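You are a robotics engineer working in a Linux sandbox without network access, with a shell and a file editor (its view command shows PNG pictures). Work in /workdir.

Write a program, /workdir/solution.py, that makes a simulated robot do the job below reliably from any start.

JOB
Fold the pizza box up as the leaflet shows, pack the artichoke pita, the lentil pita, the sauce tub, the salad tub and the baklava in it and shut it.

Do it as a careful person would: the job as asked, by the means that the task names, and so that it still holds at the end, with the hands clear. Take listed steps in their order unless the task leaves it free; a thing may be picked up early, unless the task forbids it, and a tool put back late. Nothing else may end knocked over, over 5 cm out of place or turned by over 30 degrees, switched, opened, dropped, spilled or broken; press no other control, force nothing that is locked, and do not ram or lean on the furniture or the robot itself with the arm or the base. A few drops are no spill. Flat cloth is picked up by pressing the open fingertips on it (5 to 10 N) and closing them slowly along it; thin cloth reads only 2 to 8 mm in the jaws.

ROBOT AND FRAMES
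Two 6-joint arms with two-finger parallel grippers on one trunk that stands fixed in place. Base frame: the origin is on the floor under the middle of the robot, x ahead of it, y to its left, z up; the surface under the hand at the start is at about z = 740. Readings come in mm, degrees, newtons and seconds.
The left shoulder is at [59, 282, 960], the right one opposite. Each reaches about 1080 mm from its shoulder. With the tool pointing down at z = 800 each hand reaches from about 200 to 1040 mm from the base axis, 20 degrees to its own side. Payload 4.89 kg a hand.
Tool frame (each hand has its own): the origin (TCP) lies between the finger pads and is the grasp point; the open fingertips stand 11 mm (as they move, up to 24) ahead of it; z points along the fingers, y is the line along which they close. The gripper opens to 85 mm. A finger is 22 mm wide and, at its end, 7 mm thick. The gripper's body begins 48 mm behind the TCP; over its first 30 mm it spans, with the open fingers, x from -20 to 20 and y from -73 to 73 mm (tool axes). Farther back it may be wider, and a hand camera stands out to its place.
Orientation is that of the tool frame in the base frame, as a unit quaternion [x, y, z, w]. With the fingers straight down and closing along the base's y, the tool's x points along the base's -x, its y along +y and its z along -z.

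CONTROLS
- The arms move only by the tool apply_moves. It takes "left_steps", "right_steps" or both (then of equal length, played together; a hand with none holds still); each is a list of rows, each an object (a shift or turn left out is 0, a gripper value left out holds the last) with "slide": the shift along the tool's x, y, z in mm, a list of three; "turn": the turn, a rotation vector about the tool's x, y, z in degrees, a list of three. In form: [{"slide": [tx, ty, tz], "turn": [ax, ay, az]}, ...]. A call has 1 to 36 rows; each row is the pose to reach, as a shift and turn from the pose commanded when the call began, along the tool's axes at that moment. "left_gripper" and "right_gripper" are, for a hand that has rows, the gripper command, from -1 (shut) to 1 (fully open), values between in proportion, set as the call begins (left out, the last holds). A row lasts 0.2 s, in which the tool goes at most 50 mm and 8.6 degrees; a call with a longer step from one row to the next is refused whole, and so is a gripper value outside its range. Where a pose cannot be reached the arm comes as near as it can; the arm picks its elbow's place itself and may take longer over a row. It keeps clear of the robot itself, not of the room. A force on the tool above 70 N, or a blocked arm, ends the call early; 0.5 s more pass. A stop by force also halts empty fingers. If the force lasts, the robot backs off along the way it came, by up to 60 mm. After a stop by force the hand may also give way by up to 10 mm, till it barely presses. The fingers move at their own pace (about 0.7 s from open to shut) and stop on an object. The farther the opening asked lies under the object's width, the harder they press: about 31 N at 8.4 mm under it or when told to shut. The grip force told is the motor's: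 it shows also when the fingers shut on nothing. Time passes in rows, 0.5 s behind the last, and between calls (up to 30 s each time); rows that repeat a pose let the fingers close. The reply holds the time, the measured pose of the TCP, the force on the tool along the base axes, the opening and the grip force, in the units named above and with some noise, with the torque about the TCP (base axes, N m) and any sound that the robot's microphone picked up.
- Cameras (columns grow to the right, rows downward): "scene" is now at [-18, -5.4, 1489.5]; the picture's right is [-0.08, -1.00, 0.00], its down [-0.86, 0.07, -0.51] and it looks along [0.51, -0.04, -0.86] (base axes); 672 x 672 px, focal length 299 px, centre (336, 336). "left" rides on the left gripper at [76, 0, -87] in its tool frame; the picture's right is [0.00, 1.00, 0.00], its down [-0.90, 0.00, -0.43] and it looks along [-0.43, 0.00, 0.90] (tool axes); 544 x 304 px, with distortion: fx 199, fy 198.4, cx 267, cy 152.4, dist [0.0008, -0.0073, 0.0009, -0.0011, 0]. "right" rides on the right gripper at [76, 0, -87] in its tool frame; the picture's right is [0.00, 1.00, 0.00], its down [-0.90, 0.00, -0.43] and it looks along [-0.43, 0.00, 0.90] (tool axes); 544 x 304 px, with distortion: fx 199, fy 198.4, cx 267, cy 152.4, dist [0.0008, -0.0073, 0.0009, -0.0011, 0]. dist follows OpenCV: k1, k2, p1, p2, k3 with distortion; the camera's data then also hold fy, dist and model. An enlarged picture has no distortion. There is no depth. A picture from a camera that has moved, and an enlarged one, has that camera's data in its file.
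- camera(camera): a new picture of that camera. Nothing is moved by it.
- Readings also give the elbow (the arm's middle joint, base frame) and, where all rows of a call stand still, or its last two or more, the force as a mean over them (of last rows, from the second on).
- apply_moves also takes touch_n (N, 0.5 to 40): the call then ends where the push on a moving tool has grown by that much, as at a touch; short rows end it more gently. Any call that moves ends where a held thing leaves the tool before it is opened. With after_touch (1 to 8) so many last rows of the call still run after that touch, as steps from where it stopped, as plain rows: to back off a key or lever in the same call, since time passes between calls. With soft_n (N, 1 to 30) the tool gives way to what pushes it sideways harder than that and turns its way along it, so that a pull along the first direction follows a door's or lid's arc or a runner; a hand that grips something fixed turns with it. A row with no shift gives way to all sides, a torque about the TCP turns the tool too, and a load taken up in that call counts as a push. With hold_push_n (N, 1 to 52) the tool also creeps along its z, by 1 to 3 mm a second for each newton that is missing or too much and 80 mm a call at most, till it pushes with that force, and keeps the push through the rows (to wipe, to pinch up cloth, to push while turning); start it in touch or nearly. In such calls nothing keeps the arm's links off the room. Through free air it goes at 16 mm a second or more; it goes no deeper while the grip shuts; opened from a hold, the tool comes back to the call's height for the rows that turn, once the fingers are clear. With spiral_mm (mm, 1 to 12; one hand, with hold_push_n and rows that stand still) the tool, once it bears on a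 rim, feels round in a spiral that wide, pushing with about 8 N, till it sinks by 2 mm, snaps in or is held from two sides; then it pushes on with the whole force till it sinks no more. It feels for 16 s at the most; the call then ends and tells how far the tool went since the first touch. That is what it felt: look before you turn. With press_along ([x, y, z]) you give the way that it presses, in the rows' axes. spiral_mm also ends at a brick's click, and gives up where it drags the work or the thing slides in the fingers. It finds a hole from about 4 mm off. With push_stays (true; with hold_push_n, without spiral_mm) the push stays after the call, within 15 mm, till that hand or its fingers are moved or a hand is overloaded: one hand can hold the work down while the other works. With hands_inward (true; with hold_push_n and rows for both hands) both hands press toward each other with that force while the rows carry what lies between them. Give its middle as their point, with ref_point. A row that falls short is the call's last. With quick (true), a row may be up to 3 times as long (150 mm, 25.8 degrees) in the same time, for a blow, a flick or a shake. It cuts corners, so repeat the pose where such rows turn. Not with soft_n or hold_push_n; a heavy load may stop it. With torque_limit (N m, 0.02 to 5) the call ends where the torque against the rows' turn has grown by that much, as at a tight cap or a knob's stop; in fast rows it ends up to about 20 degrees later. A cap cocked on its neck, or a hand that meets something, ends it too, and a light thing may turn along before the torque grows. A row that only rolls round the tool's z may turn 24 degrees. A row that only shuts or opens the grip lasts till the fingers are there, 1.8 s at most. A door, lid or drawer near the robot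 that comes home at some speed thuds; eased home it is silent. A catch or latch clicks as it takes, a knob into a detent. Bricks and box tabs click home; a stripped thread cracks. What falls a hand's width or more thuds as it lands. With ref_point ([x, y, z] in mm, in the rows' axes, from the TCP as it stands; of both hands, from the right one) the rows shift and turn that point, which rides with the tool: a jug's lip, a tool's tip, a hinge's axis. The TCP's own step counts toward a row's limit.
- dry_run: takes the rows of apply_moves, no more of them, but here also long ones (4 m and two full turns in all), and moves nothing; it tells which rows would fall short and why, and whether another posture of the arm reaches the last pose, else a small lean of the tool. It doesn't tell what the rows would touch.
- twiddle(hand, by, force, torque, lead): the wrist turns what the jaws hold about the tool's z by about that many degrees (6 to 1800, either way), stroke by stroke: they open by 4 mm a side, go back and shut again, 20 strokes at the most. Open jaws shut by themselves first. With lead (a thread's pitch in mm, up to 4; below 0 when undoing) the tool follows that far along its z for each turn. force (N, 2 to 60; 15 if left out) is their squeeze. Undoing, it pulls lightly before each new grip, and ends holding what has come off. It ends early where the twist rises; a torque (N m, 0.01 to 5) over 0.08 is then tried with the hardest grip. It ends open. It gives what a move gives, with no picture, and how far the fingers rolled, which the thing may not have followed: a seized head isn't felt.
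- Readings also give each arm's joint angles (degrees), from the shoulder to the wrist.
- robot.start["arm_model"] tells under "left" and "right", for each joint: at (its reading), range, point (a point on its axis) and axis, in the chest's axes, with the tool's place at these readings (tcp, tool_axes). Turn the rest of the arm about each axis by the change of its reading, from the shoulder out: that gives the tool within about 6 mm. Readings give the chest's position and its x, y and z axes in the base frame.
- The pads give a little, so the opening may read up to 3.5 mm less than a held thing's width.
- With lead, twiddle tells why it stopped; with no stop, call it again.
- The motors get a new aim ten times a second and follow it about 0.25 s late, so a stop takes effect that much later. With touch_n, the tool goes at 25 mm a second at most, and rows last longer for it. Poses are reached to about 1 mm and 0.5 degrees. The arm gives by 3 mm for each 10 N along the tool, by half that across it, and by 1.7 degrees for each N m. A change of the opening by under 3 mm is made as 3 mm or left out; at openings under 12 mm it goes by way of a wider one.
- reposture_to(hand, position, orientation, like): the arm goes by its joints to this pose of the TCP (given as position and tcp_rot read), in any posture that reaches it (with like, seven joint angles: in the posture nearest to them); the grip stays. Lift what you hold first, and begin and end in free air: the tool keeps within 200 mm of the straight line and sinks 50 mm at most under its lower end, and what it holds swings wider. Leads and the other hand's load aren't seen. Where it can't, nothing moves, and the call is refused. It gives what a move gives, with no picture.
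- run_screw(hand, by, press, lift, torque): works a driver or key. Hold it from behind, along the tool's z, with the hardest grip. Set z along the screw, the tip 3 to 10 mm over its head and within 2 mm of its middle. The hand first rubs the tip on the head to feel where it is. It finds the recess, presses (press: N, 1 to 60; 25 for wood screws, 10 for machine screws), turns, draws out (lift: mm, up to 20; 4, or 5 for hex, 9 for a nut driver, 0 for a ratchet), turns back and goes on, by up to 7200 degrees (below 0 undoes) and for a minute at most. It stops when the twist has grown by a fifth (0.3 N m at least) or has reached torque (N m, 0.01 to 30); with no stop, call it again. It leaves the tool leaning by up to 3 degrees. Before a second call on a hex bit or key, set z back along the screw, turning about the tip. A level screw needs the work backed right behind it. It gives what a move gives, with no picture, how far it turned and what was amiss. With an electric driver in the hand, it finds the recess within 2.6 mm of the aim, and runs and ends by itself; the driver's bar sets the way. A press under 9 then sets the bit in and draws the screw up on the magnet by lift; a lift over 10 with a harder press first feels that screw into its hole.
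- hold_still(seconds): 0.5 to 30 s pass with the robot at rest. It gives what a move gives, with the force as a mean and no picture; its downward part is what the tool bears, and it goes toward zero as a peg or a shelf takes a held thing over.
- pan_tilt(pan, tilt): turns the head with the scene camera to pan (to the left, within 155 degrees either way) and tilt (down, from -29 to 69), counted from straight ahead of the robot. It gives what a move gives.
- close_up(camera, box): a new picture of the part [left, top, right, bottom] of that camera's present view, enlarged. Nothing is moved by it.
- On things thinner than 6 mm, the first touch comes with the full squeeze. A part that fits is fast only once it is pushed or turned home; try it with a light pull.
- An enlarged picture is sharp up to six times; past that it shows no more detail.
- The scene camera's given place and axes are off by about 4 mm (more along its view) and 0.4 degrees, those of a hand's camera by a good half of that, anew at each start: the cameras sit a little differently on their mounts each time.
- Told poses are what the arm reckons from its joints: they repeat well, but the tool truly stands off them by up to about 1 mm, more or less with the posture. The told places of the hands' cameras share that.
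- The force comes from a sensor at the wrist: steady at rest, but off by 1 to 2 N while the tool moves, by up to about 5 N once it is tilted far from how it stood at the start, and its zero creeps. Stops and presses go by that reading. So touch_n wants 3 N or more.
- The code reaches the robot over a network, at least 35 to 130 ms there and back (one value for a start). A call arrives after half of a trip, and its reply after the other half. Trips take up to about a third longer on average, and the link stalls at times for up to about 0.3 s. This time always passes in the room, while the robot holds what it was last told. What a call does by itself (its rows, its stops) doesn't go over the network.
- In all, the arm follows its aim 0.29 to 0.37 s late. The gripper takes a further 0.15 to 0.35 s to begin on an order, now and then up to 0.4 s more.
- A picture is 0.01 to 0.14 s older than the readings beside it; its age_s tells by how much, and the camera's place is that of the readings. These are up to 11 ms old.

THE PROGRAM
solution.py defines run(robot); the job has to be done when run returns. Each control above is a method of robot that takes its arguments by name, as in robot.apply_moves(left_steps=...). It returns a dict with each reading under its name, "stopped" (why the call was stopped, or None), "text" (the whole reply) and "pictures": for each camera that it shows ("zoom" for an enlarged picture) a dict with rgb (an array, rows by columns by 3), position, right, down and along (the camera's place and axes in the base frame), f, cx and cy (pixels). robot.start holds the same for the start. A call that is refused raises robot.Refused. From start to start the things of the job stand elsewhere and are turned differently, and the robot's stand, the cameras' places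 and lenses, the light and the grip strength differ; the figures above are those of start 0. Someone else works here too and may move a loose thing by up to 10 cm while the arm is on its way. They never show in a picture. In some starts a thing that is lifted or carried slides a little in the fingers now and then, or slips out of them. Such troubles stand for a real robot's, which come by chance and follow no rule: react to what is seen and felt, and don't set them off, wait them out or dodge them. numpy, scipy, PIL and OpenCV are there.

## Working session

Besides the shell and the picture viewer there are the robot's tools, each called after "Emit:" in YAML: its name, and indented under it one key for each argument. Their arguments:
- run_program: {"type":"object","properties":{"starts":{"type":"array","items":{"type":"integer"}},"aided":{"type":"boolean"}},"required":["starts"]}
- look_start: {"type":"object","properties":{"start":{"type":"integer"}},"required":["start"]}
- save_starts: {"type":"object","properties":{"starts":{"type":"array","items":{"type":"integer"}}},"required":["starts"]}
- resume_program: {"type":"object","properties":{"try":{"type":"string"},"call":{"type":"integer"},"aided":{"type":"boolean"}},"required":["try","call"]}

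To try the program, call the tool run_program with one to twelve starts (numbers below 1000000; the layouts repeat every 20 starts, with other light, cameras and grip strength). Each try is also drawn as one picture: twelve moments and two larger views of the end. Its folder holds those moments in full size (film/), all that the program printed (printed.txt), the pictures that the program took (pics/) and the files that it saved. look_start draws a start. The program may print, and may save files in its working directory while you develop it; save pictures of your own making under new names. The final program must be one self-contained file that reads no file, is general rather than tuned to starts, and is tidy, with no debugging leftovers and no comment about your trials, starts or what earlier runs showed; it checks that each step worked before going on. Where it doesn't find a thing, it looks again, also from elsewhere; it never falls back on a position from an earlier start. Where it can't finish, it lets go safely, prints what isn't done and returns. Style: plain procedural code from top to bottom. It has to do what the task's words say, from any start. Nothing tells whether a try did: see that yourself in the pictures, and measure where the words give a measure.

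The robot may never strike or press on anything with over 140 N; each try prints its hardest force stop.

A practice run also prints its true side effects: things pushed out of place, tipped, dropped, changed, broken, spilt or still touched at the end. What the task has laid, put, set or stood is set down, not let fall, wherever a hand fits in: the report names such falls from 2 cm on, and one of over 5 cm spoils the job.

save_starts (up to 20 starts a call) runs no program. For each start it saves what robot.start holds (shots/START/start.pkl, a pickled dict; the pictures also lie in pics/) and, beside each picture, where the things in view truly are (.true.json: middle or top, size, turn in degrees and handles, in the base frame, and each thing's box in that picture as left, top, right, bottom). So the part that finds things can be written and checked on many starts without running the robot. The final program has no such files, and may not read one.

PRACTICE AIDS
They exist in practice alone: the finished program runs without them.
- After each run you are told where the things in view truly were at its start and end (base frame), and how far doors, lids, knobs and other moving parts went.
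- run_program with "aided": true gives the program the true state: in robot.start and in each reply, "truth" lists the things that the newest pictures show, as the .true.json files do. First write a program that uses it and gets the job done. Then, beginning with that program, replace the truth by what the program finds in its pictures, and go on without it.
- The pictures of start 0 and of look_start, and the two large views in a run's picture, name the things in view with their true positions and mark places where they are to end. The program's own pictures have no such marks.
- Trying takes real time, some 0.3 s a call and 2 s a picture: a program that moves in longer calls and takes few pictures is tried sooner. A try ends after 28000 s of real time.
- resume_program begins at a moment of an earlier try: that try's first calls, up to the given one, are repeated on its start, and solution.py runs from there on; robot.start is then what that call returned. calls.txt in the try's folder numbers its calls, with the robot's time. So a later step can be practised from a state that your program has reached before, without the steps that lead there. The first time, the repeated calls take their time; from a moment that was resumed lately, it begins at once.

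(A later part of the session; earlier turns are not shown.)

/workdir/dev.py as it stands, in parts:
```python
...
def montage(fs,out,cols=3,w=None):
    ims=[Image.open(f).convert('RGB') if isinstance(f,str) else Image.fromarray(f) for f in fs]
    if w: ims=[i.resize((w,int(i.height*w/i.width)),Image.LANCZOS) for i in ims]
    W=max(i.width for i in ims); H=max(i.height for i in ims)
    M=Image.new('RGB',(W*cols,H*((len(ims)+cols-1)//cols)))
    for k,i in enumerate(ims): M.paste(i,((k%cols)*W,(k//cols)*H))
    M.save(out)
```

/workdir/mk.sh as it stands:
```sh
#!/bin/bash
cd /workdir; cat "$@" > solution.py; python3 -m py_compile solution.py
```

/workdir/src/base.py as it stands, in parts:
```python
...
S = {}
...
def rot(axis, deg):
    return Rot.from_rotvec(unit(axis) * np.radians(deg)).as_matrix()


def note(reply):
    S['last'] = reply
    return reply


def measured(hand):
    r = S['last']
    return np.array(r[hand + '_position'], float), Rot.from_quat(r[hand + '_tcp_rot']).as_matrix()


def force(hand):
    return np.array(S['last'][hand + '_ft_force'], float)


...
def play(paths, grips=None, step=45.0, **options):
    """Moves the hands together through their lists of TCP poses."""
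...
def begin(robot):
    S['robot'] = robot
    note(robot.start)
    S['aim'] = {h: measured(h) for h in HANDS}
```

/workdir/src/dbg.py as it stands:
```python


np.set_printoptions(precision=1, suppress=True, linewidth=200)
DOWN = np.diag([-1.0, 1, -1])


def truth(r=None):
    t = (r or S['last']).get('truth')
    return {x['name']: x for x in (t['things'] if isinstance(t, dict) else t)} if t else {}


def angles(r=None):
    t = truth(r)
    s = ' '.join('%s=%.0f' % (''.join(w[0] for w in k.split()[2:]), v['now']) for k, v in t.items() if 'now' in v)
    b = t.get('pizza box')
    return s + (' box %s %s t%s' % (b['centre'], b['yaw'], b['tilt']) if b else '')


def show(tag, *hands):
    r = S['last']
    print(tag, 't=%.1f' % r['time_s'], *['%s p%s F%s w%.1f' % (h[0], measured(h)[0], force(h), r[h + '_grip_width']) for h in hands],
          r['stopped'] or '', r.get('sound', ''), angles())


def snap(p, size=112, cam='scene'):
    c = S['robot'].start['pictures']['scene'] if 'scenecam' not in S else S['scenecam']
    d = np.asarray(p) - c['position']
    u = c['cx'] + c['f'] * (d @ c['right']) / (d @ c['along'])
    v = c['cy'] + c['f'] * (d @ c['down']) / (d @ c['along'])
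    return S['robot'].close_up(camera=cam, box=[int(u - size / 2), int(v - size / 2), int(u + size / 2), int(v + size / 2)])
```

View /workdir/runs/003_start1/film.png

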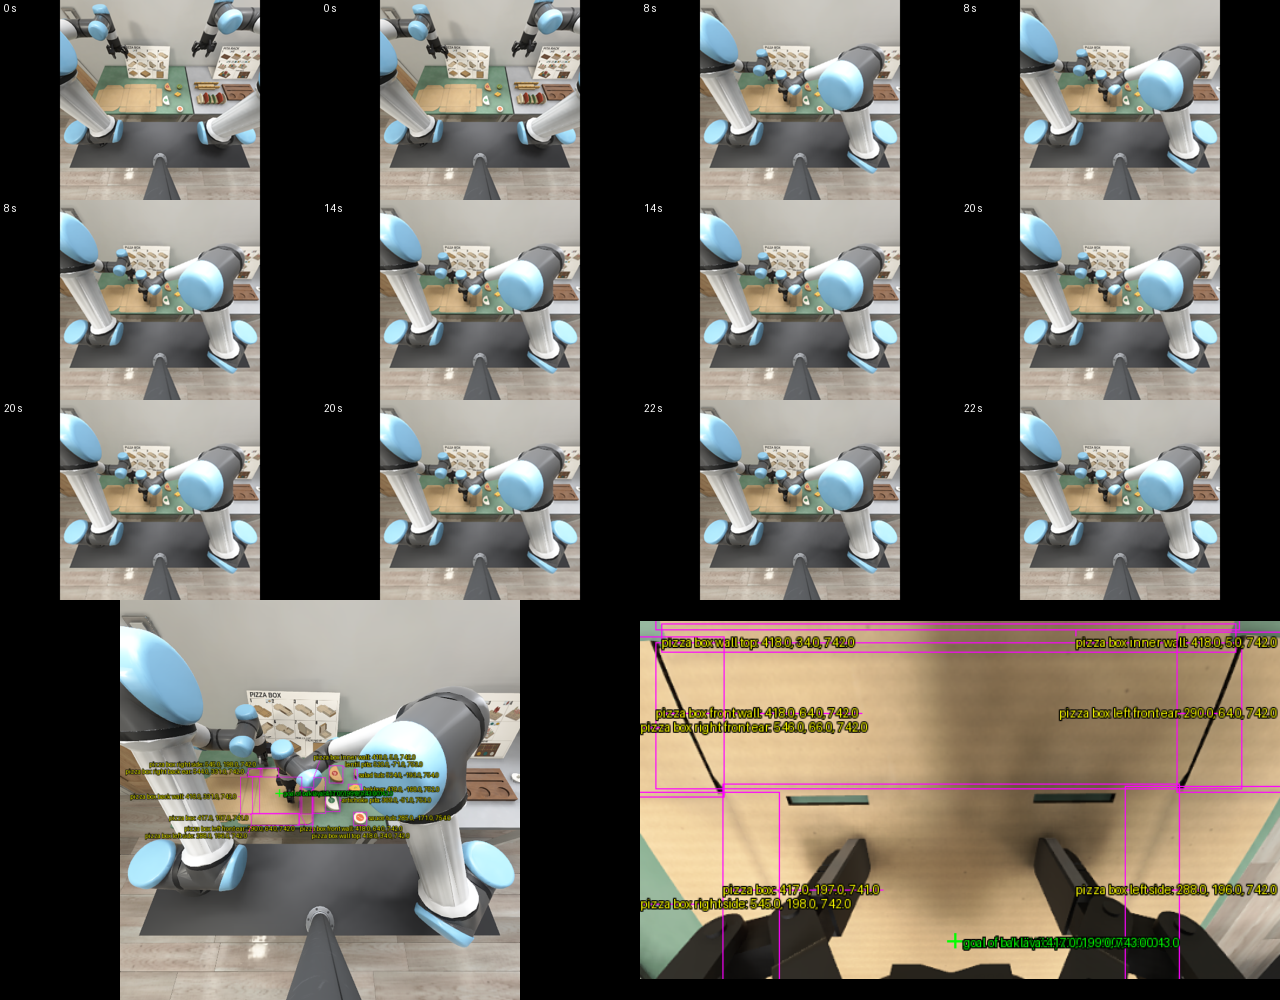

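View /workdir/pics/m0.png

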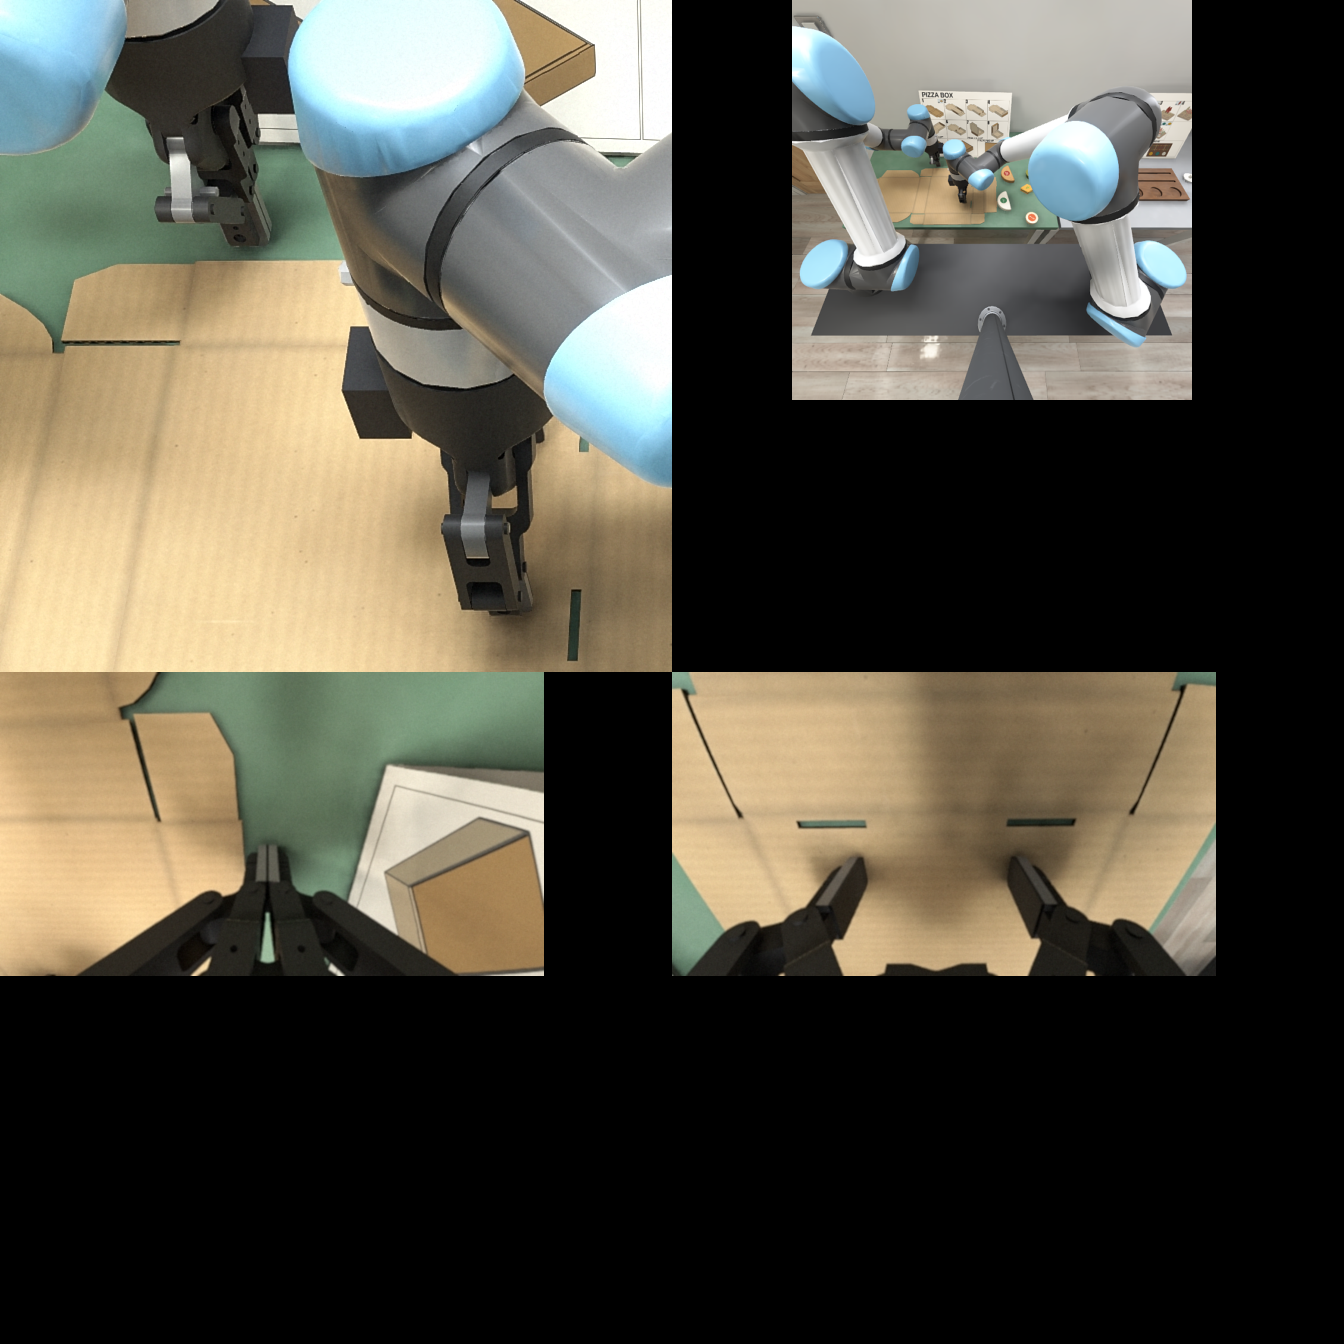

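```bash
cd /workdir; python3 - <<'E'
s=open('src/dbg.py').read()
s=s.replace('''def show(tag, *hands):
    r = S['last']
    print(tag, 't=%.1f' % r['time_s'], *['%s p%s F%s w%.1f' % (h[0], measured(h)[0], force(h), r[h + '_grip_width']) for h in hands],
          r['stopped'] or '', r.get('sound', ''), angles())
''','''def log(*a):
    with open('log.txt', 'a') as f:
        print(*a, file=f)


def show(tag, *hands):
    r = S['last']
    c, B = S.get('frame', (np.zeros(3), np.eye(3)))
    snd = [l for l in r['text'].split('\\n') if 'sound' in l or 'heard' in l]
    log(tag, 't%.0f' % r['time_s'], *['%s%s F%s w%.0f' % (h[0], B.T @ (measured(h)[0] - c), B.T @ force(h), r[h + '_grip_width']) for h in hands],
          (r['stopped'] or '')[:70], *snd, angles())
''').replace("'%s=%.0f' % (''.join(w[0] for w in k.split()[2:]), v['now']) for k, v in t.items() if 'now' in v)","'%s=%.0f' % (''.join(w[0] for w in k.split()[2:]), v['now']) for k, v in sorted(t.items()) if 'now' in v and abs(v['now']) > 0.6)").replace("' box %s %s t%s' % (b['centre'], b['yaw'], b['tilt'])","' box %d,%d,%d y%d t%d' % (*b['centre'], b['yaw'], b['tilt'])")
open('src/dbg.py','w').write(s)
E
cat > lg.sh <<'E'
#!/bin/bash
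cd /workdir; d=$(ls -d runs/* | tail -1); echo $d; cat $d/log.txt | sed -E 's/\[ +/[/g; s/ +/ /g'
E
chmod +x lg.sh
cat > src/e1.py <<'E'


def run(robot):
    begin(robot)
    b = truth()['pizza box']; c = np.array(b['centre']); c[2] = 740
    B = rot([0, 0, 1], b['yaw']); S['frame'] = c, B
    W = lambda x, y, z: c + B @ [x, y, z]
    RL = B @ rot([0, 0, 1], -90) @ DOWN
    RR = B @ rot([0, 0, 1], 90) @ DOWN
    play({'left': [(W(170, 80, 200), RL), (W(170, 80, 32), RL)], 'right': [(W(-30, -70, 250), RR), (W(-30, -70, 22), RR)]}, {'left': 0})
    play({'right': [(W(-30, -70, 0), RR)]}, touch_n=4, step=3)
    p, r = measured('right')
    play({'right': [(p - [0, 0, 7], r)] * 2}); show('press', 'right')
    play({'left': [(W(170, 80, 0), RL)]}, touch_n=3, step=2)
    z0 = measured('left')[0][2] - 740
    play({'left': [(W(170, 80, z0 + 0.7), RL)]})
    play({'left': [(W(150, 80, z0 + 0.7), RL)]}, touch_n=3, step=1)
    show('edge', 'left', 'right')
    x0 = (B.T @ (measured('left')[0] - c))[0]
    for a in (0, 3, 6, 10, 15, 20, 30, 40, 50, 60):
        x = x0 - 0.7 - 53 * (1 - np.cos(np.radians(a))); z = z0 + 0.7 + 53 * np.sin(np.radians(a)) * (1 if a < 20 else 0.9)
        play({'left': [(W(x, 80, z), RL)] * 3}, step=3); show('a%d' % a, 'left')
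    snap(W(100, 30, 0))
    robot.camera(camera='left')
    for x in (115, 110, 100, 90):
        play({'left': [(W(x, 80, z0 + 38), RL)] * 3}, step=3); show('x%d' % x, 'left')
        play({'left': [(W(160, 80, z0 + 38), RL)] * 3}, step=20); show('  rel', 'left')
    note(robot.hold_still(seconds=10)); show('10s', 'left')
    note(robot.hold_still(seconds=30)); show('40s', 'left')
E
./mk.sh src/base.py src/dbg.py src/e1.py
```

```text
(no output)
```

Emit:
run_program:
  starts: [1]
  aided: true

```text
start 1: the program ran to its end; ended at 98 s after 28 calls; force stops 0; side effects: lunch box is still touched; picture: runs/004_start1/film.png
truly, at the start (base frame, mm): pizza box middle [417.0, 197.0, 741.0], turned 0.0 degrees; artichoke pita middle [369.0, -51.0, 753.0], turned 12.0 degrees; pizza box inside top [417.0, 199.0, 743.0], turned 0.0 degrees; lentil pita middle [520.0, -71.0, 753.0], turned 17.0 degrees; sauce tub middle [285.0, -171.0, 754.0], turned 54.0 degrees; salad tub middle [524.0, -193.0, 754.0], turned 119.0 degrees; baklava middle [439.0, -168.0, 752.0], turned 91.0 degrees; pizza box right back ear middle [544.0, 331.0, 741.0], turned to 0.0 degrees (shut 90.0, open 0.0); box leaflet middle [739.0, 124.0, 873.0], turned -92.0 degrees; pizza box right side middle [545.0, 198.0, 741.0], turned to 0.0 degrees (shut 90.0, open 0.0); pizza box right lid wing middle [533.0, 463.0, 741.0], turned to 0.0 degrees (shut 90.0, open 0.0); pizza box back wall middle [416.0, 331.0, 741.0], turned to -0.0 degrees (shut 90.0, open 0.0); slotted comb middle [564.0, -465.0, 764.0], turned -90.0 degrees; slotted comb middle [516.0, -465.0, 764.0], turned -90.0 degrees; medium divider middle [380.0, -365.0, 782.0], turned 0.0 degrees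; tall divider middle [380.0, -405.0, 790.0], turned 0.0 degrees
truly, at the end (base frame, mm): pizza box middle [414.0, 197.0, 741.0], turned 1.0 degrees; artichoke pita middle [369.0, -51.0, 753.0], turned 12.0 degrees; pizza box inside top [414.0, 199.0, 743.0], turned 1.0 degrees; lentil pita middle [520.0, -71.0, 753.0], turned 17.0 degrees; sauce tub middle [285.0, -171.0, 754.0], turned 54.0 degrees; salad tub middle [524.0, -193.0, 754.0], turned 119.0 degrees; baklava middle [439.0, -168.0, 752.0], turned 91.0 degrees; pizza box front wall middle [416.0, 64.0, 742.0], turned to 0.0 degrees (shut 90.0, open 0.0); pizza box right back ear middle [539.0, 332.0, 742.0], turned to 0.1 degrees (shut 90.0, open 0.0); pizza box wall top middle [417.0, 34.0, 742.0], turned to -0.0 degrees (shut 90.0, open 0.0); pizza box right side middle [542.0, 200.0, 741.0], turned to 0.0 degrees (shut 90.0, open 0.0); pizza box left front ear middle [288.0, 62.0, 741.0], turned to 0.0 degrees (shut 90.0, open 0.0); pizza box left side middle [285.0, 195.0, 741.0], turned to 0.0 degrees (shut 90.0, open 0.0); pizza box inner wall middle [417.0, 5.0, 742.0], turned to -0.0 degrees (shut 90.0, open 0.0); pizza box right front ear middle [544.0, 67.0, 742.0], turned to 0.0 degrees (shut 90.0, open 0.0); pizza box back wall middle [411.0, 331.0, 741.0], turned to 0.0 degrees (shut 90.0, open 0.0)
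truly, parts that move: pizza box right back ear turns from 90 (shut) to 0 (open) degrees: 0 at the start, 0 to 0.1 on the way, 0.1 at the end; pizza box right side turns from 90 (shut) to 0 (open) degrees: 0 at the start, -0.1 to 0 on the way, 0 at the end; pizza box right lid wing turns from 90 (shut) to 0 (open) degrees: 0 at the start, 0 to 0 on the way, 0 at the end; pizza box back wall turns from 90 (shut) to 0 (open) degrees: -0 at the start, -0 to -0 on the way, 0 at the end; pizza box front wall turns from 90 (shut) to 0 (open) degrees: -0 at the start, -0 to -0 on the way, 0 at the end; pizza box wall top turns from 90 (shut) to 0 (open) degrees: -0 at the start, -0 to -0 on the way, -0 at the end; pizza box left front ear turns from 90 (shut) to 0 (open) degrees: -0 at the start, -0 to -0 on the way, 0 at the end; pizza box left side turns from 90 (shut) to 0 (open) degrees: 0 at the start, 0 to 0 on the way, 0 at the end
```

```bash
cd /workdir; ./lg.sh
```

```text
runs/004_start1
press t7 r[-29.6 -69.7 13.4] F[-2.9 -4.2 17. ] w86 box 417,197,741 y0 t0
edge t15 l[154.3 80.4 26.3] F[-0.4 -0.1 3.5] w0 r[-29.6 -69.7 13.9] F[0.3 -0.4 0.9] w85 stopped in row 18 (left hand): the force on the tool changed by as muc box 414,197,742 y1 t0
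a0 t16 l[154.5 80.2 25.7] F[-0.1 0.3 7.4] w0 box 414,197,742 y1 t0
a3 t18 l[154.5 80.3 26.4] F[1.1 0. 2.8] w0 box 414,197,742 y1 t0
a6 t19 l[153.3 80.3 28.5] F[0.3 -0.4 0.2] w0 box 414,197,741 y1 t0
a10 t20 l[153.4 80.3 32.3] F[0.5 0.2 0.2] w0 box 414,197,741 y1 t0
a15 t22 l[152.5 80.5 37.1] F[-0.1 -0.4 0.3] w0 box 414,197,741 y1 t0
a20 t24 l[150.8 80.2 38.9] F[-0.2 0.1 -0.4] w0 box 414,197,741 y1 t0
a30 t25 l[147.3 80.5 46.9] F[-0.2 -0.4 0.1] w0 box 414,197,741 y1 t0
a40 t27 l[142.1 80.1 53.3] F[-0.1 -0.1 -0.3] w0 box 414,197,741 y1 t0
a50 t29 l[135.2 80.2 59.2] F[0.4 0.4 0.2] w0 box 414,197,741 y1 t0
a60 t31 l[127.9 80.4 64.1] F[0. -0.4 0.3] w0 box 414,197,741 y1 t0
x115 t33 l[115.9 80.1 60.3] F[-0.1 -0.3 0.3] w0 box 414,197,741 y1 t0
 rel t35 l[160.5 80.4 60.2] F[0. -0.5 0.2] w0 box 414,197,742 y1 t0
x110 t40 l[111. 80.1 60.6] F[0.3 0.4 0.1] w0 box 414,197,742 y1 t0
 rel t42 l[160.3 80.3 59.9] F[-0.4 -0.9 0.3] w0 box 414,197,742 y1 t0
x100 t47 l[100.3 80. 60.5] F[-0.4 -0.2 0.2] w0 box 414,197,741 y1 t0
 rel t49 l[160.3 80.4 60.3] F[0. 0. 0.5] w0 box 414,197,741 y1 t0
x90 t55 l[90.7 80.1 60.7] F[0.4 -0.1 -0.6] w0 box 414,197,741 y1 t0
 rel t57 l[160.7 80.4 60.2] F[0.5 0.6 -0.4] w0 box 414,197,742 y1 t0
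10s t67 l[160.7 80.4 60.2] F[0.1 0.4 -0.5] w0 box 414,197,741 y1 t0
40s t98 l[160.7 80.4 60.2] F[-0.2 0.5 -0.4] w0 box 414,197,741 y1 t0
```

```bash
cd /workdir; cat > src/e1.py <<'E'


def run(robot):
    import time
    begin(robot)
    b = truth()['pizza box']; c = np.array(b['centre']); c[2] = 740
    B = rot([0, 0, 1], b['yaw']); S['frame'] = c, B
    W = lambda x, y, z: c + B @ [x, y, z]
    RL = B @ rot([0, 0, 1], -90) @ DOWN
    RR = B @ rot([0, 0, 1], 90) @ DOWN
    play({'left': [(W(170, 80, 200), RL), (W(120, 80, 52), RL)], 'right': [(W(-40, -70, 250), RR), (W(-40, -70, 18), RR)]})
    play({'right': [S['aim']['right']] * 5}, hold_push_n=20, push_stays=True); show('press', 'right')
    for name, R, off, w in (('pad5', B @ rot([0, 1, 0], 5) @ B.T @ RL, [0, 42.5, 11], 85), ('xside', B @ DOWN, [11, 0, 24], 0), ('back', B @ rot([0, 1, 0], 8) @ B.T @ RL, [0, -7, 24], 0)):
        P = lambda x, z: (W(x, 80, z) - R @ off, R)
        play({'left': [P(160, 25), P(160, 5)]}, {'left': w})
        play({'left': [P(160, -5)]}, touch_n=3, step=2)
        tip = lambda: B.T @ (measured('left')[0] + R @ off - c)
        z0 = tip()[2]; log(name, 'table', tip())
        play({'left': [P(145, z0)]}, touch_n=3, step=1.5)
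        show('edge', 'left', 'right'); log(tip())
        x0 = tip()[0]
        play({'left': [P(x0 - 1, z0)] * 2}, step=1); show('push', 'left')
        play({'left': [P(x0 - 1, z0 + 4)] * 2}, step=1); show('up4', 'left')
        play({'left': [P(x0 - 1.3, z0 + 8)] * 2}, step=1); show('up8', 'left')
        if name == 'pad5': robot.close_up(camera='left', box=[300, 130, 420, 250])
        play({'left': [P(170, z0 + 8), P(170, 25)]}); show('off', 'left')
        log(time.time())
E
./mk.sh src/base.py src/dbg.py src/e1.py
```

```text
(no output)
```

Emit:
run_program:
  starts: [1]
  aided: true

```text
start 1: the program ran to its end; ended at 45 s after 24 calls; force stops 0; side effects: lunch box is still touched; picture: runs/005_start1/film.png
truly, at the start (base frame, mm): pizza box middle [417.0, 197.0, 741.0], turned 0.0 degrees; artichoke pita middle [369.0, -51.0, 753.0], turned 12.0 degrees; pizza box inside top [417.0, 199.0, 743.0], turned 0.0 degrees; lentil pita middle [520.0, -71.0, 753.0], turned 17.0 degrees; sauce tub middle [285.0, -171.0, 754.0], turned 54.0 degrees; salad tub middle [524.0, -193.0, 754.0], turned 119.0 degrees; baklava middle [439.0, -168.0, 752.0], turned 91.0 degrees; pizza box right back ear middle [544.0, 331.0, 741.0], turned to 0.0 degrees (shut 90.0, open 0.0); box leaflet middle [739.0, 124.0, 873.0], turned -92.0 degrees; pizza box right side middle [545.0, 198.0, 741.0], turned to 0.0 degrees (shut 90.0, open 0.0); pizza box right lid wing middle [533.0, 463.0, 741.0], turned to 0.0 degrees (shut 90.0, open 0.0); pizza box back wall middle [416.0, 331.0, 741.0], turned to -0.0 degrees (shut 90.0, open 0.0); slotted comb middle [564.0, -465.0, 764.0], turned -90.0 degrees; slotted comb middle [516.0, -465.0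, 764.0], turned -90.0 degrees; medium divider middle [380.0, -365.0, 782.0], turned 0.0 degrees; tall divider middle [380.0, -405.0, 790.0], turned 0.0 degrees
truly, at the end (base frame, mm): pizza box middle [416.0, 198.0, 741.0], turned 1.0 degrees; artichoke pita middle [369.0, -51.0, 753.0], turned 12.0 degrees; pizza box inside top [416.0, 200.0, 743.0], turned 1.0 degrees; lentil pita middle [520.0, -71.0, 753.0], turned 17.0 degrees; sauce tub middle [285.0, -171.0, 754.0], turned 54.0 degrees; salad tub middle [524.0, -193.0, 754.0], turned 119.0 degrees; baklava middle [439.0, -168.0, 752.0], turned 91.0 degrees; pizza box front wall middle [418.0, 65.0, 741.0], turned to 0.0 degrees (shut 90.0, open 0.0); pizza box right back ear middle [543.0, 332.0, 742.0], turned to -0.0 degrees (shut 90.0, open 0.0); pizza box wall top middle [418.0, 35.0, 742.0], turned to -0.0 degrees (shut 90.0, open 0.0); pizza box right side middle [545.0, 200.0, 742.0], turned to 0.8 degrees (shut 90.0, open 0.0); pizza box left front ear middle [290.0, 64.0, 742.0], turned to 0.0 degrees (shut 90.0, open 0.0); pizza box left side middle [288.0, 197.0, 741.0], turned to 0.0 degrees (shut 90.0, open 0.0); pizza box inner wall middle [419.0, 6.0, 742.0], turned to -0.0 degrees (shut 90.0, open 0.0); pizza box right front ear middle [546.0, 67.0, 742.0], turned to 0.0 degrees (shut 90.0, open 0.0); pizza box back wall middle [415.0, 332.0, 741.0], turned to 0.0 degrees (shut 90.0, open 0.0)
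truly, parts that move: pizza box right back ear turns from 90 (shut) to 0 (open) degrees: 0 at the start, 0 to 0 on the way, -0 at the end; pizza box right side turns from 90 (shut) to 0 (open) degrees: 0 at the start, 0 to 4.2 on the way, 0.8 at the end; pizza box right lid wing turns from 90 (shut) to 0 (open) degrees: 0 at the start, 0 to 0 on the way, 0 at the end; pizza box back wall turns from 90 (shut) to 0 (open) degrees: -0 at the start, -0 to -0 on the way, 0 at the end; pizza box front wall turns from 90 (shut) to 0 (open) degrees: -0 at the start, -0 to -0 on the way, 0 at the end; pizza box wall top turns from 90 (shut) to 0 (open) degrees: -0 at the start, -0 to -0 on the way, -0 at the end; pizza box left front ear turns from 90 (shut) to 0 (open) degrees: -0 at the start, -0 to -0 on the way, 0 at the end; pizza box left side turns from 90 (shut) to 0 (open) degrees: 0 at the start, 0 to 0 on the way, 0 at the end
```

```bash
cd /workdir; ./lg.sh
```

```text
runs/005_start1
press t6 r[-39.3 -70. 13.2] F[-0.7 -5.5 19.3] w86 box 417,197,741 y0 t0
pad5 table [159.7 79.2 0.1]
edge t11 l[113.4 79.5 15.1] F[0.1 0.1 -0.1] w85 r[-39.3 -69.8 13.2] F[-1. -5.3 19.1] w86 stopped in row 6 (left hand): the force on the tool changed by as much box 417,198,741 y0 t0
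[154.8 79.5 0.4]
push t12 l[113.3 80.1 15. ] F[0.4 -1.4 1.6] w85 box 417,198,741 y0 t0
up4 t14 l[112.8 80.1 18.4] F[0.2 0.3 -0.2] w85 box 417,198,741 y0 t0
up8 t16 l[112.3 80.7 22.2] F[0.1 -0.5 -0.4] w85 box 417,198,741 y0 t0
off t18 l[128.9 80.8 38.5] F[-0.3 0.2 0.2] w85 box 417,198,741 y0 t0
1798300678.0965137
xside table [160.5 79.9 0.1]
edge t25 l[164.6 80.4 24.5] F[1.4 1. 0. ] w0 r[-39.3 -69.5 13.2] F[-0.8 -4.2 18.7] w86 stopped in row 7 (left hand): the force on the tool changed by as much box 417,198,741 y0 t0
[153.6 80.4 0.5]
push t26 l[164.4 80.2 24.2] F[4. 0.6 1.5] w0 box 417,198,741 y0 t0
up4 t28 l[164.1 79.5 27.2] F[3.6 0.5 -0.4] w0 rs=2 box 417,198,741 y1 t0
up8 t30 l[163.1 79.4 31.1] F[-0.1 -0.1 0.3] w0 rs=1 box 416,198,741 y1 t0
off t31 l[181. 79.7 48.4] F[0.3 -0.5 0.8] w0 rs=1 box 416,198,741 y1 t0
1798300712.71125
back table [159.6 79.5 1.5]
edge t38 l[161.8 80. 25.1] F[1.6 0.9 -0.1] w0 r[-39.3 -69.2 13.3] F[-1. -2.8 21. ] w86 stopped in row 9 (left hand): the force on the tool changed by as much rs=2 box 416,198,741 y1 t0
[151.5 80. 2.3]
push t40 l[161.9 80.2 24.3] F[2.7 1.4 0.9] w0 rs=1 box 416,198,741 y1 t0
up4 t42 l[161.3 80.4 27.5] F[3.5 0.9 -1.7] w0 rs=4 box 416,198,741 y1 t0
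up8 t44 l[160.3 80. 31.2] F[0.1 0.9 0. ] w0 rs=1 box 416,198,741 y1 t0
off t45 l[179.9 79.9 47.3] F[0.4 0.8 0.1] w0 rs=1 box 416,198,741 y1 t0
1798300742.8541918
```

```bash
cd /workdir
cat > src/e1.py <<'E'


def run(robot):
    import time
    begin(robot)
    b = truth()['pizza box']; c = np.array(b['centre']); c[2] = 740
    B = rot([0, 0, 1], b['yaw']); S['frame'] = c, B
    W = lambda x, y, z: c + B @ [x, y, z]
    RL = B @ rot([0, 0, 1], -90) @ DOWN
    RR = B @ rot([0, 0, 1], 90) @ DOWN
    R = B @ rot([0, 1, 0], 5) @ B.T @ RL; off = [0, -5, 24]
    P = lambda x, z: (W(x, 40, z) - R @ off, R)
    play({'left': [(W(170, 80, 200), RL), P(160, 5)], 'right': [(W(-40, -30, 250), RR), (W(-40, -30, 18), RR)]}, {'left': 0})
    play({'right': [S['aim']['right']] * 5}, hold_push_n=35, push_stays=True); show('press', 'right')
    play({'left': [P(160, -5)]}, touch_n=3, step=2)
    tip = lambda: B.T @ (measured('left')[0] + R @ off - c)
    z0 = tip()[2]; log('table', tip())
    play({'left': [P(151, z0)] * 2}, step=3)
    show('edge', 'left', 'right'); log(tip())
    for a in (4, 8, 15, 25, 40):
        x = 151 - 53 * (1 - np.cos(np.radians(a))); z = z0 + 53 * np.sin(np.radians(a))
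        play({'left': [P(x, z)] * 2}, step=3); show('a%d' % a, 'left')
    play({'left': [P(170, z)]}, step=20); show('  rel', 'left')
    play({'left': [P(170, 2), P(150, 2), P(128, 25)]}, step=15); show('  in', 'left')
    for x in (115, 102, 92, 82):
        play({'left': [P(x, 30)] * 2}, step=10); show('x%d' % x, 'left')
        play({'left': [P(x + 35, 30)] * 3}, step=20); show('  rel', 'left')
    note(robot.hold_still(seconds=5)); show('5s', 'left')
    note(robot.hold_still(seconds=10)); show('15s', 'left')
    robot.camera(camera='right')
    snap(W(100, 30, 0))
E
./mk.sh src/base.py src/dbg.py src/e1.py
```

```text
(no output)
```

Emit:
run_program:
  starts: [1]
  aided: true

```text
start 1: the program ran to its end; ended at 52 s after 23 calls; force stops 0; side effects: lunch box is still touched; picture: runs/006_start1/film.png
truly, at the start (base frame, mm): pizza box middle [417.0, 197.0, 741.0], turned 0.0 degrees; artichoke pita middle [369.0, -51.0, 753.0], turned 12.0 degrees; pizza box inside top [417.0, 199.0, 743.0], turned 0.0 degrees; lentil pita middle [520.0, -71.0, 753.0], turned 17.0 degrees; sauce tub middle [285.0, -171.0, 754.0], turned 54.0 degrees; salad tub middle [524.0, -193.0, 754.0], turned 119.0 degrees; baklava middle [439.0, -168.0, 752.0], turned 91.0 degrees; pizza box right back ear middle [544.0, 331.0, 741.0], turned to 0.0 degrees (shut 90.0, open 0.0); box leaflet middle [739.0, 124.0, 873.0], turned -92.0 degrees; pizza box right side middle [545.0, 198.0, 741.0], turned to 0.0 degrees (shut 90.0, open 0.0); pizza box right lid wing middle [533.0, 463.0, 741.0], turned to 0.0 degrees (shut 90.0, open 0.0); pizza box back wall middle [416.0, 331.0, 741.0], turned to -0.0 degrees (shut 90.0, open 0.0); slotted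 comb middle [564.0, -465.0, 764.0], turned -90.0 degrees; slotted comb middle [516.0, -465.0, 764.0], turned -90.0 degrees; medium divider middle [380.0, -365.0, 782.0], turned 0.0 degrees; tall divider middle [380.0, -405.0, 790.0], turned 0.0 degrees
truly, at the end (base frame, mm): pizza box middle [417.0, 198.0, 741.0], turned 0.0 degrees; artichoke pita middle [369.0, -51.0, 753.0], turned 12.0 degrees; pizza box inside top [417.0, 200.0, 743.0], turned 0.0 degrees; lentil pita middle [520.0, -71.0, 753.0], turned 17.0 degrees; sauce tub middle [285.0, -171.0, 754.0], turned 54.0 degrees; pizza box right side middle [545.0, 199.0, 741.0], turned to 0.0 degrees (shut 90.0, open 0.0); pizza box left side middle [289.0, 197.0, 741.0], turned to 0.1 degrees (shut 90.0, open 0.0); pizza box right back ear middle [544.0, 332.0, 742.0], turned to 0.0 degrees (shut 90.0, open 0.0); pizza box front wall middle [418.0, 65.0, 741.0], turned to 0.0 degrees (shut 90.0, open 0.0); pizza box left front ear middle [290.0, 65.0, 742.0], turned to 0.0 degrees (shut 90.0, open 0.0); pizza box wall top middle [419.0, 35.0, 742.0], turned to -0.0 degrees (shut 90.0, open 0.0); pizza box back wall middle [416.0, 332.0, 741.0], turned to 0.0 degrees (shut 90.0, open 0.0); pizza box inner wall middle [419.0, 6.0, 742.0], turned to -0.0 degrees (shut 90.0, open 0.0); pizza box right front ear middle [546.0, 67.0, 742.0], turned to 0.0 degrees (shut 90.0, open 0.0); pizza box left back ear middle [288.0, 330.0, 742.0], turned to 0.0 degrees (shut 90.0, open 0.0); box leaflet middle [739.0, 124.0, 873.0], turned -92.0 degrees
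truly, parts that move: pizza box right back ear turns from 90 (shut) to 0 (open) degrees: 0 at the start, 0 to 0 on the way, 0 at the end; pizza box right side turns from 90 (shut) to 0 (open) degrees: 0 at the start, 0 to 0 on the way, 0 at the end; pizza box right lid wing turns from 90 (shut) to 0 (open) degrees: 0 at the start, 0 to 0 on the way, 0 at the end; pizza box back wall turns from 90 (shut) to 0 (open) degrees: -0 at the start, -0 to -0 on the way, 0 at the end; pizza box left side turns from 90 (shut) to 0 (open) degrees: 0 at the start, 0 to 0.1 on the way, 0.1 at the end; pizza box front wall turns from 90 (shut) to 0 (open) degrees: -0 at the start, -0 to -0 on the way, 0 at the end; pizza box left front ear turns from 90 (shut) to 0 (open) degrees: -0 at the start, -0 to -0 on the way, 0 at the end; pizza box wall top turns from 90 (shut) to 0 (open) degrees: -0 at the start, -0 to -0 on the way, -0 at the end
```

```bash
cd /workdir; ./lg.sh
```

```text
runs/006_start1
press t6 r[-39.6 -29.7 13.1] F[-5.5 -9. 35.4] w86 box 417,197,741 y0 t0
table [159.5 39.2 0.8]
edge t9 l[159.5 40.3 26. ] F[0.9 0.7 4.4] w0 r[-39.4 -29.6 13. ] F[-4.8 -8.8 35.1] w86 box 417,198,741 y0 t0
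[152.4 40.3 2.5]
a4 t11 l[158.1 40.2 27.6] F[-0.1 0. 0.7] w0 box 417,198,741 y0 t0
a8 t12 l[157.5 40. 31.3] F[-0.4 0.2 0.1] w0 box 417,198,741 y0 t0
a15 t14 l[156.4 40.4 37.8] F[0.3 0.1 0. ] w0 box 417,198,741 y0 t0
a25 t16 l[153.7 40.6 46.5] F[0.5 0.1 0.4] w0 box 417,198,741 y0 t0
a40 t18 l[145.9 40.1 58.3] F[-0.4 0. 0.1] w0 box 417,198,741 y0 t0
 rel t19 l[177.5 40.3 58.2] F[0.2 0.1 0.1] w0 box 417,198,741 y0 t0
 in t22 l[135.3 40.5 47.8] F[0. 0.8 0.2] w0 box 417,198,741 y0 t0
x115 t23 l[122.3 39.9 52.9] F[0.8 0.3 -0.1] w0 box 417,198,741 y0 t0
 rel t24 l[157.4 40.9 53.5] F[-0.1 1.1 0.1] w0 box 417,198,741 y0 t0
x102 t26 l[109. 40.1 53.4] F[0.4 -0.2 -0.3] w0 box 417,198,741 y0 t0
 rel t28 l[144.1 40.7 53.3] F[-1. 0.3 0.8] w0 box 417,198,741 y0 t0
x92 t30 l[99.3 40.3 53. ] F[-0.3 -0.1 0.5] w0 box 417,198,741 y0 t0
 rel t32 l[134. 40.1 53.4] F[0. -0.2 0.1] w0 box 417,198,741 y0 t0
x82 t34 l[89.1 40.1 53.7] F[0.2 -0.1 0.6] w0 box 417,198,741 y0 t0
 rel t35 l[124.6 40.1 53.1] F[-0.2 0. 0.4] w0 box 417,198,741 y0 t0
5s t41 l[124.5 40. 53.1] F[-0.3 0.2 0.7] w0 box 417,198,741 y0 t0
15s t52 l[124.5 40.1 53.1] F[0.2 0.1 0.5] w0 box 417,198,741 y0 t0
```

```bash
cd /workdir; cat > src/e1.py <<'E'


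def run(robot):
    begin(robot)
    S['frame'] = np.array([0, 0, 740.0]), np.eye(3)
    base = rot([0, 0, 1], 0) @ DOWN
    tipat = np.array([680, -200, 740.0])
    play({'right': [(tipat + [0, 0, 150], base)]}, {'right': 0})
    for w, L, tilts in ((0, 24.3, [('x', 0), ('x', 10), ('x', 25), ('x', 45), ('y', 10), ('y', 25), ('y', -25), ('y', -45)]), (85, 11, [('x', 0), ('x', 12), ('x', 30)])):
        for ax, a in tilts:
            R = base @ rot([1, 0, 0] if ax == 'x' else [0, 1, 0], a)
            half = 11 if ax == 'y' else w / 2 + 7
            h = L * np.cos(np.radians(a)) + half * abs(np.sin(np.radians(a)))
            play({'right': [(tipat + [0, 0, h + 22], R), (tipat + [0, 0, h + 3], R)]}, {'right': w})
            play({'right': [(tipat + [0, 0, h - 6], R)]}, touch_n=3, step=1.5)
            p, Rm = measured('right')
            log(w, ax, a, 'h %.1f box %.1f' % (p[2] - 740, h), 'down in tool', np.round(Rm.T @ [0, 0, -1], 3).tolist(), force('right'))
        robot.close_up(camera='right', box=[222, 150, 312, 220] if w == 0 else [320, 165, 410, 245])
E
./mk.sh src/base.py src/dbg.py src/e1.py
```

```text
(no output)
```

Emit:
run_program:
  starts: [1]

```text
start 1: the program ran to its end; ended at 39 s after 25 calls; force stops 0; side effects: none; picture: runs/007_start1/film.png
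truly, at the start (base frame, mm): pizza box middle [417.0, 197.0, 741.0], turned 0.0 degrees; artichoke pita middle [369.0, -51.0, 753.0], turned 12.0 degrees; pizza box inside top [417.0, 199.0, 743.0], turned 0.0 degrees; lentil pita middle [520.0, -71.0, 753.0], turned 17.0 degrees; sauce tub middle [285.0, -171.0, 754.0], turned 54.0 degrees; salad tub middle [524.0, -193.0, 754.0], turned 119.0 degrees; baklava middle [439.0, -168.0, 752.0], turned 91.0 degrees; pizza box right back ear middle [544.0, 331.0, 741.0], turned to 0.0 degrees (shut 90.0, open 0.0); box leaflet middle [739.0, 124.0, 873.0], turned -92.0 degrees; pizza box right side middle [545.0, 198.0, 741.0], turned to 0.0 degrees (shut 90.0, open 0.0); pizza box right lid wing middle [533.0, 463.0, 741.0], turned to 0.0 degrees (shut 90.0, open 0.0); pizza box back wall middle [416.0, 331.0, 741.0], turned to -0.0 degrees (shut 90.0, open 0.0); slotted comb middle [564.0, -465.0, 764.0], turned -90.0 degrees; slotted comb middle [516.0, -465.0, 764.0], turned -90.0 degrees; medium divider middle [380.0, -365.0, 782.0], turned 0.0 degrees; tall divider middle [380.0, -405.0, 790.0], turned 0.0 degrees
truly, at the end (base frame, mm): pizza box middle [417.0, 197.0, 741.0], turned 0.0 degrees; artichoke pita middle [369.0, -51.0, 753.0], turned 12.0 degrees; pizza box inside top [417.0, 199.0, 743.0], turned 0.0 degrees; lentil pita middle [520.0, -71.0, 753.0], turned 17.0 degrees; sauce tub middle [285.0, -171.0, 754.0], turned 54.0 degrees; salad tub middle [524.0, -193.0, 754.0], turned 119.0 degrees; baklava middle [439.0, -168.0, 752.0], turned 91.0 degrees; pizza box right back ear middle [544.0, 331.0, 741.0], turned to 0.0 degrees (shut 90.0, open 0.0); box leaflet middle [747.0, 131.0,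 873.0], turned -91.0 degrees; slotted comb middle [564.0, -465.0, 764.0], turned -90.0 degrees; pizza box right front ear middle [546.0, 66.0, 741.0], turned to -0.0 degrees (shut 90.0, open 0.0); comb holder middle [540.0, -465.0, 749.0], turned -90.0 degrees; pizza box right side middle [545.0, 198.0, 741.0], turned to 0.0 degrees (shut 90.0, open 0.0); slotted comb middle [516.0, -465.0, 764.0], turned -90.0 degrees; pizza box right lid wing middle [533.0, 463.0, 741.0], turned to 0.0 degrees (shut 90.0, open 0.0); pizza box inner wall middle [418.0, 5.0, 741.0], turned to 0.0 degrees (shut 90.0, open 0.0)
truly, parts that move: pizza box right back ear turns from 90 (shut) to 0 (open) degrees: 0 at the start, 0 to 0 on the way, 0 at the end; pizza box right side turns from 90 (shut) to 0 (open) degrees: 0 at the start, 0 to 0 on the way, 0 at the end; pizza box right lid wing turns from 90 (shut) to 0 (open) degrees: 0 at the start, 0 to 0 on the way, 0 at the end; pizza box back wall turns from 90 (shut) to 0 (open) degrees: -0 at the start, -0 to -0 on the way, -0 at the end; pizza box right front ear turns from 90 (shut) to 0 (open) degrees: -0 at the start, -0 to -0 on the way, -0 at the end; pizza box inner wall turns from 90 (shut) to 0 (open) degrees: 0 at the start, 0 to 0 on the way, 0 at the end
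```

```bash
cd /workdir; ./lg.sh; python3 -c "
from dev import *
d=sorted(glob.glob('runs/*'))[-1]
montage(sorted(glob.glob(d+'/pics/*zoom.png'))+glob.glob('runs/005_start1/pics/*zoom.png'),'pics/m0.png',3,w=450)"
```

```text
runs/007_start1
0 x 0 h 23.8 box 24.3 down in tool [-0.002, -0.004, 1.0] [0. 0.2 1.1]
0 x 10 h 24.2 box 25.1 down in tool [0.0, 0.177, 0.984] [-0.3 -0.1 1.1]
0 x 25 h 23.4 box 25.0 down in tool [0.001, 0.425, 0.905] [-0.1 -1.3 0.7]
0 x 45 h 20.3 box 22.1 down in tool [0.002, 0.7, 0.714] [-0.2 -2.3 0.7]
0 y 10 h 25.5 box 25.8 down in tool [-0.177, 0.008, 0.984] [0.2 -0.2 1.4]
0 y 25 h 26.2 box 26.7 down in tool [-0.416, 0.002, 0.909] [0.9 -0.4 1.8]
0 y -25 h 26.2 box 26.7 down in tool [0.414, -0.003, 0.91] [-0.8 -0.5 0.7]
0 y -45 h 26.6 box 25.0 down in tool [0.709, -0.001, 0.705] [-1.1 -1.4 0.9]
85 x 0 h 11.0 box 11.0 down in tool [0.002, 0.004, 1.0] [-0.2 -0.5 1.2]
85 x 12 h 20.3 box 21.1 down in tool [0.002, 0.203, 0.979] [-0.1 -1.5 0.8]
85 x 30 h 33.2 box 34.3 down in tool [-0.006, 0.499, 0.867] [-0.1 -1. 0.4]
```

View /workdir/pics/m0.png

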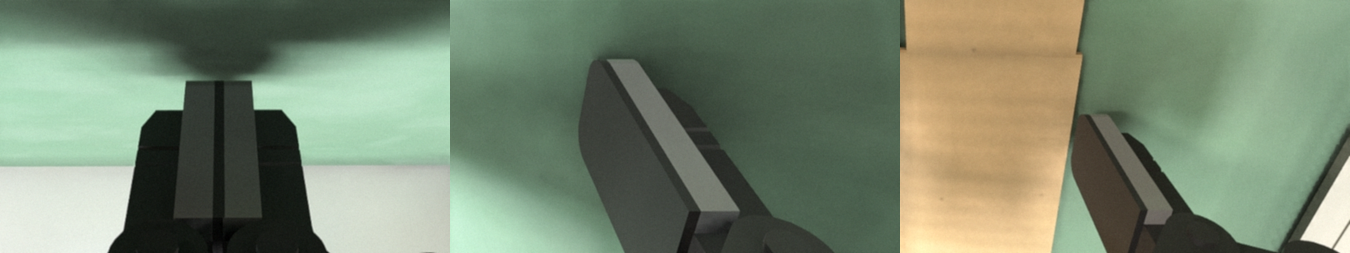

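```bash
cd /workdir
cat > src/e1.py <<'E'


def run(robot):
    begin(robot)
    b = truth()['pizza box']; c = np.array(b['centre']); c[2] = 740
    B = rot([0, 0, 1], b['yaw']); S['frame'] = c, B
    W = lambda x, y, z: c + B @ [x, y, z]
    RL = B @ rot([0, 0, 1], -90) @ DOWN
    RR = B @ rot([0, 0, 1], 90) @ DOWN
    play({'left': [(W(170, 80, 200), RL), (W(120, 80, 52), RL)], 'right': [(W(-50, -30, 250), RR), (W(-50, -30, 18), RR)]})
    play({'right': [S['aim']['right']] * 5}, hold_push_n=30, push_stays=True); show('press', 'right')
    lean = lambda a: B @ rot([0, 1, 0], a) @ B.T
    for name, R, off, w in (('pad', lean(5) @ lean(0) @ rot([0, 0, 1], 0) @ RL, [0, 42.6, 11], 85), ('xside', lean(-2) @ B @ DOWN, [11, 0, 24], 0)):
        P = lambda x, z: (W(x, 70, z) - R @ off, R)
        play({'left': [P(159, 25), P(159, 4)]}, {'left': w})
        play({'left': [P(159, -5)]}, touch_n=3, step=2)
        tip = lambda: B.T @ (measured('left')[0] + R @ off - c)
        z0 = tip()[2]; log(name, 'table', tip())
        for x in (153.5, 152, 150.5):
            play({'left': [P(x, z0)]}, step=2); show('x%.1f %s' % (x, tip()), 'left')
        for a in (4, 8, 15, 25, 40):
            x = 150.5 - 53 * (1 - np.cos(np.radians(a))); z = z0 + 53 * np.sin(np.radians(a))
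            play({'left': [P(x, z)]}, step=3); show('a%d %s' % (a, tip()), 'left')
            rs = truth().get('pizza box right side', {}).get('now', 0)
            if a >= 8 and rs < 3: break
        play({'left': [P(170, z)]}, step=20); show('  rel', 'left')
        if rs > 10: break
    else:
        return
    R = B @ DOWN; off = [11, 0, 24]
    play({'left': [P(175, 70)]}, {'left': 0})
    play({'left': [P(170, 2), P(150, 2), P(128, 25)]}, step=15); show('  in', 'left')
    for x in (115, 102, 92, 82):
        play({'left': [P(x, 30)] * 2}, step=10); show('x%d' % x, 'left')
        play({'left': [P(x + 35, 30)] * 2}, step=20); show('  rel', 'left')
    note(robot.hold_still(seconds=5)); show('5s', 'left')
    note(robot.hold_still(seconds=10)); show('15s', 'left')
    robot.camera(camera='right')
E
./mk.sh src/base.py src/dbg.py src/e1.py
```

```text
(no output)
```

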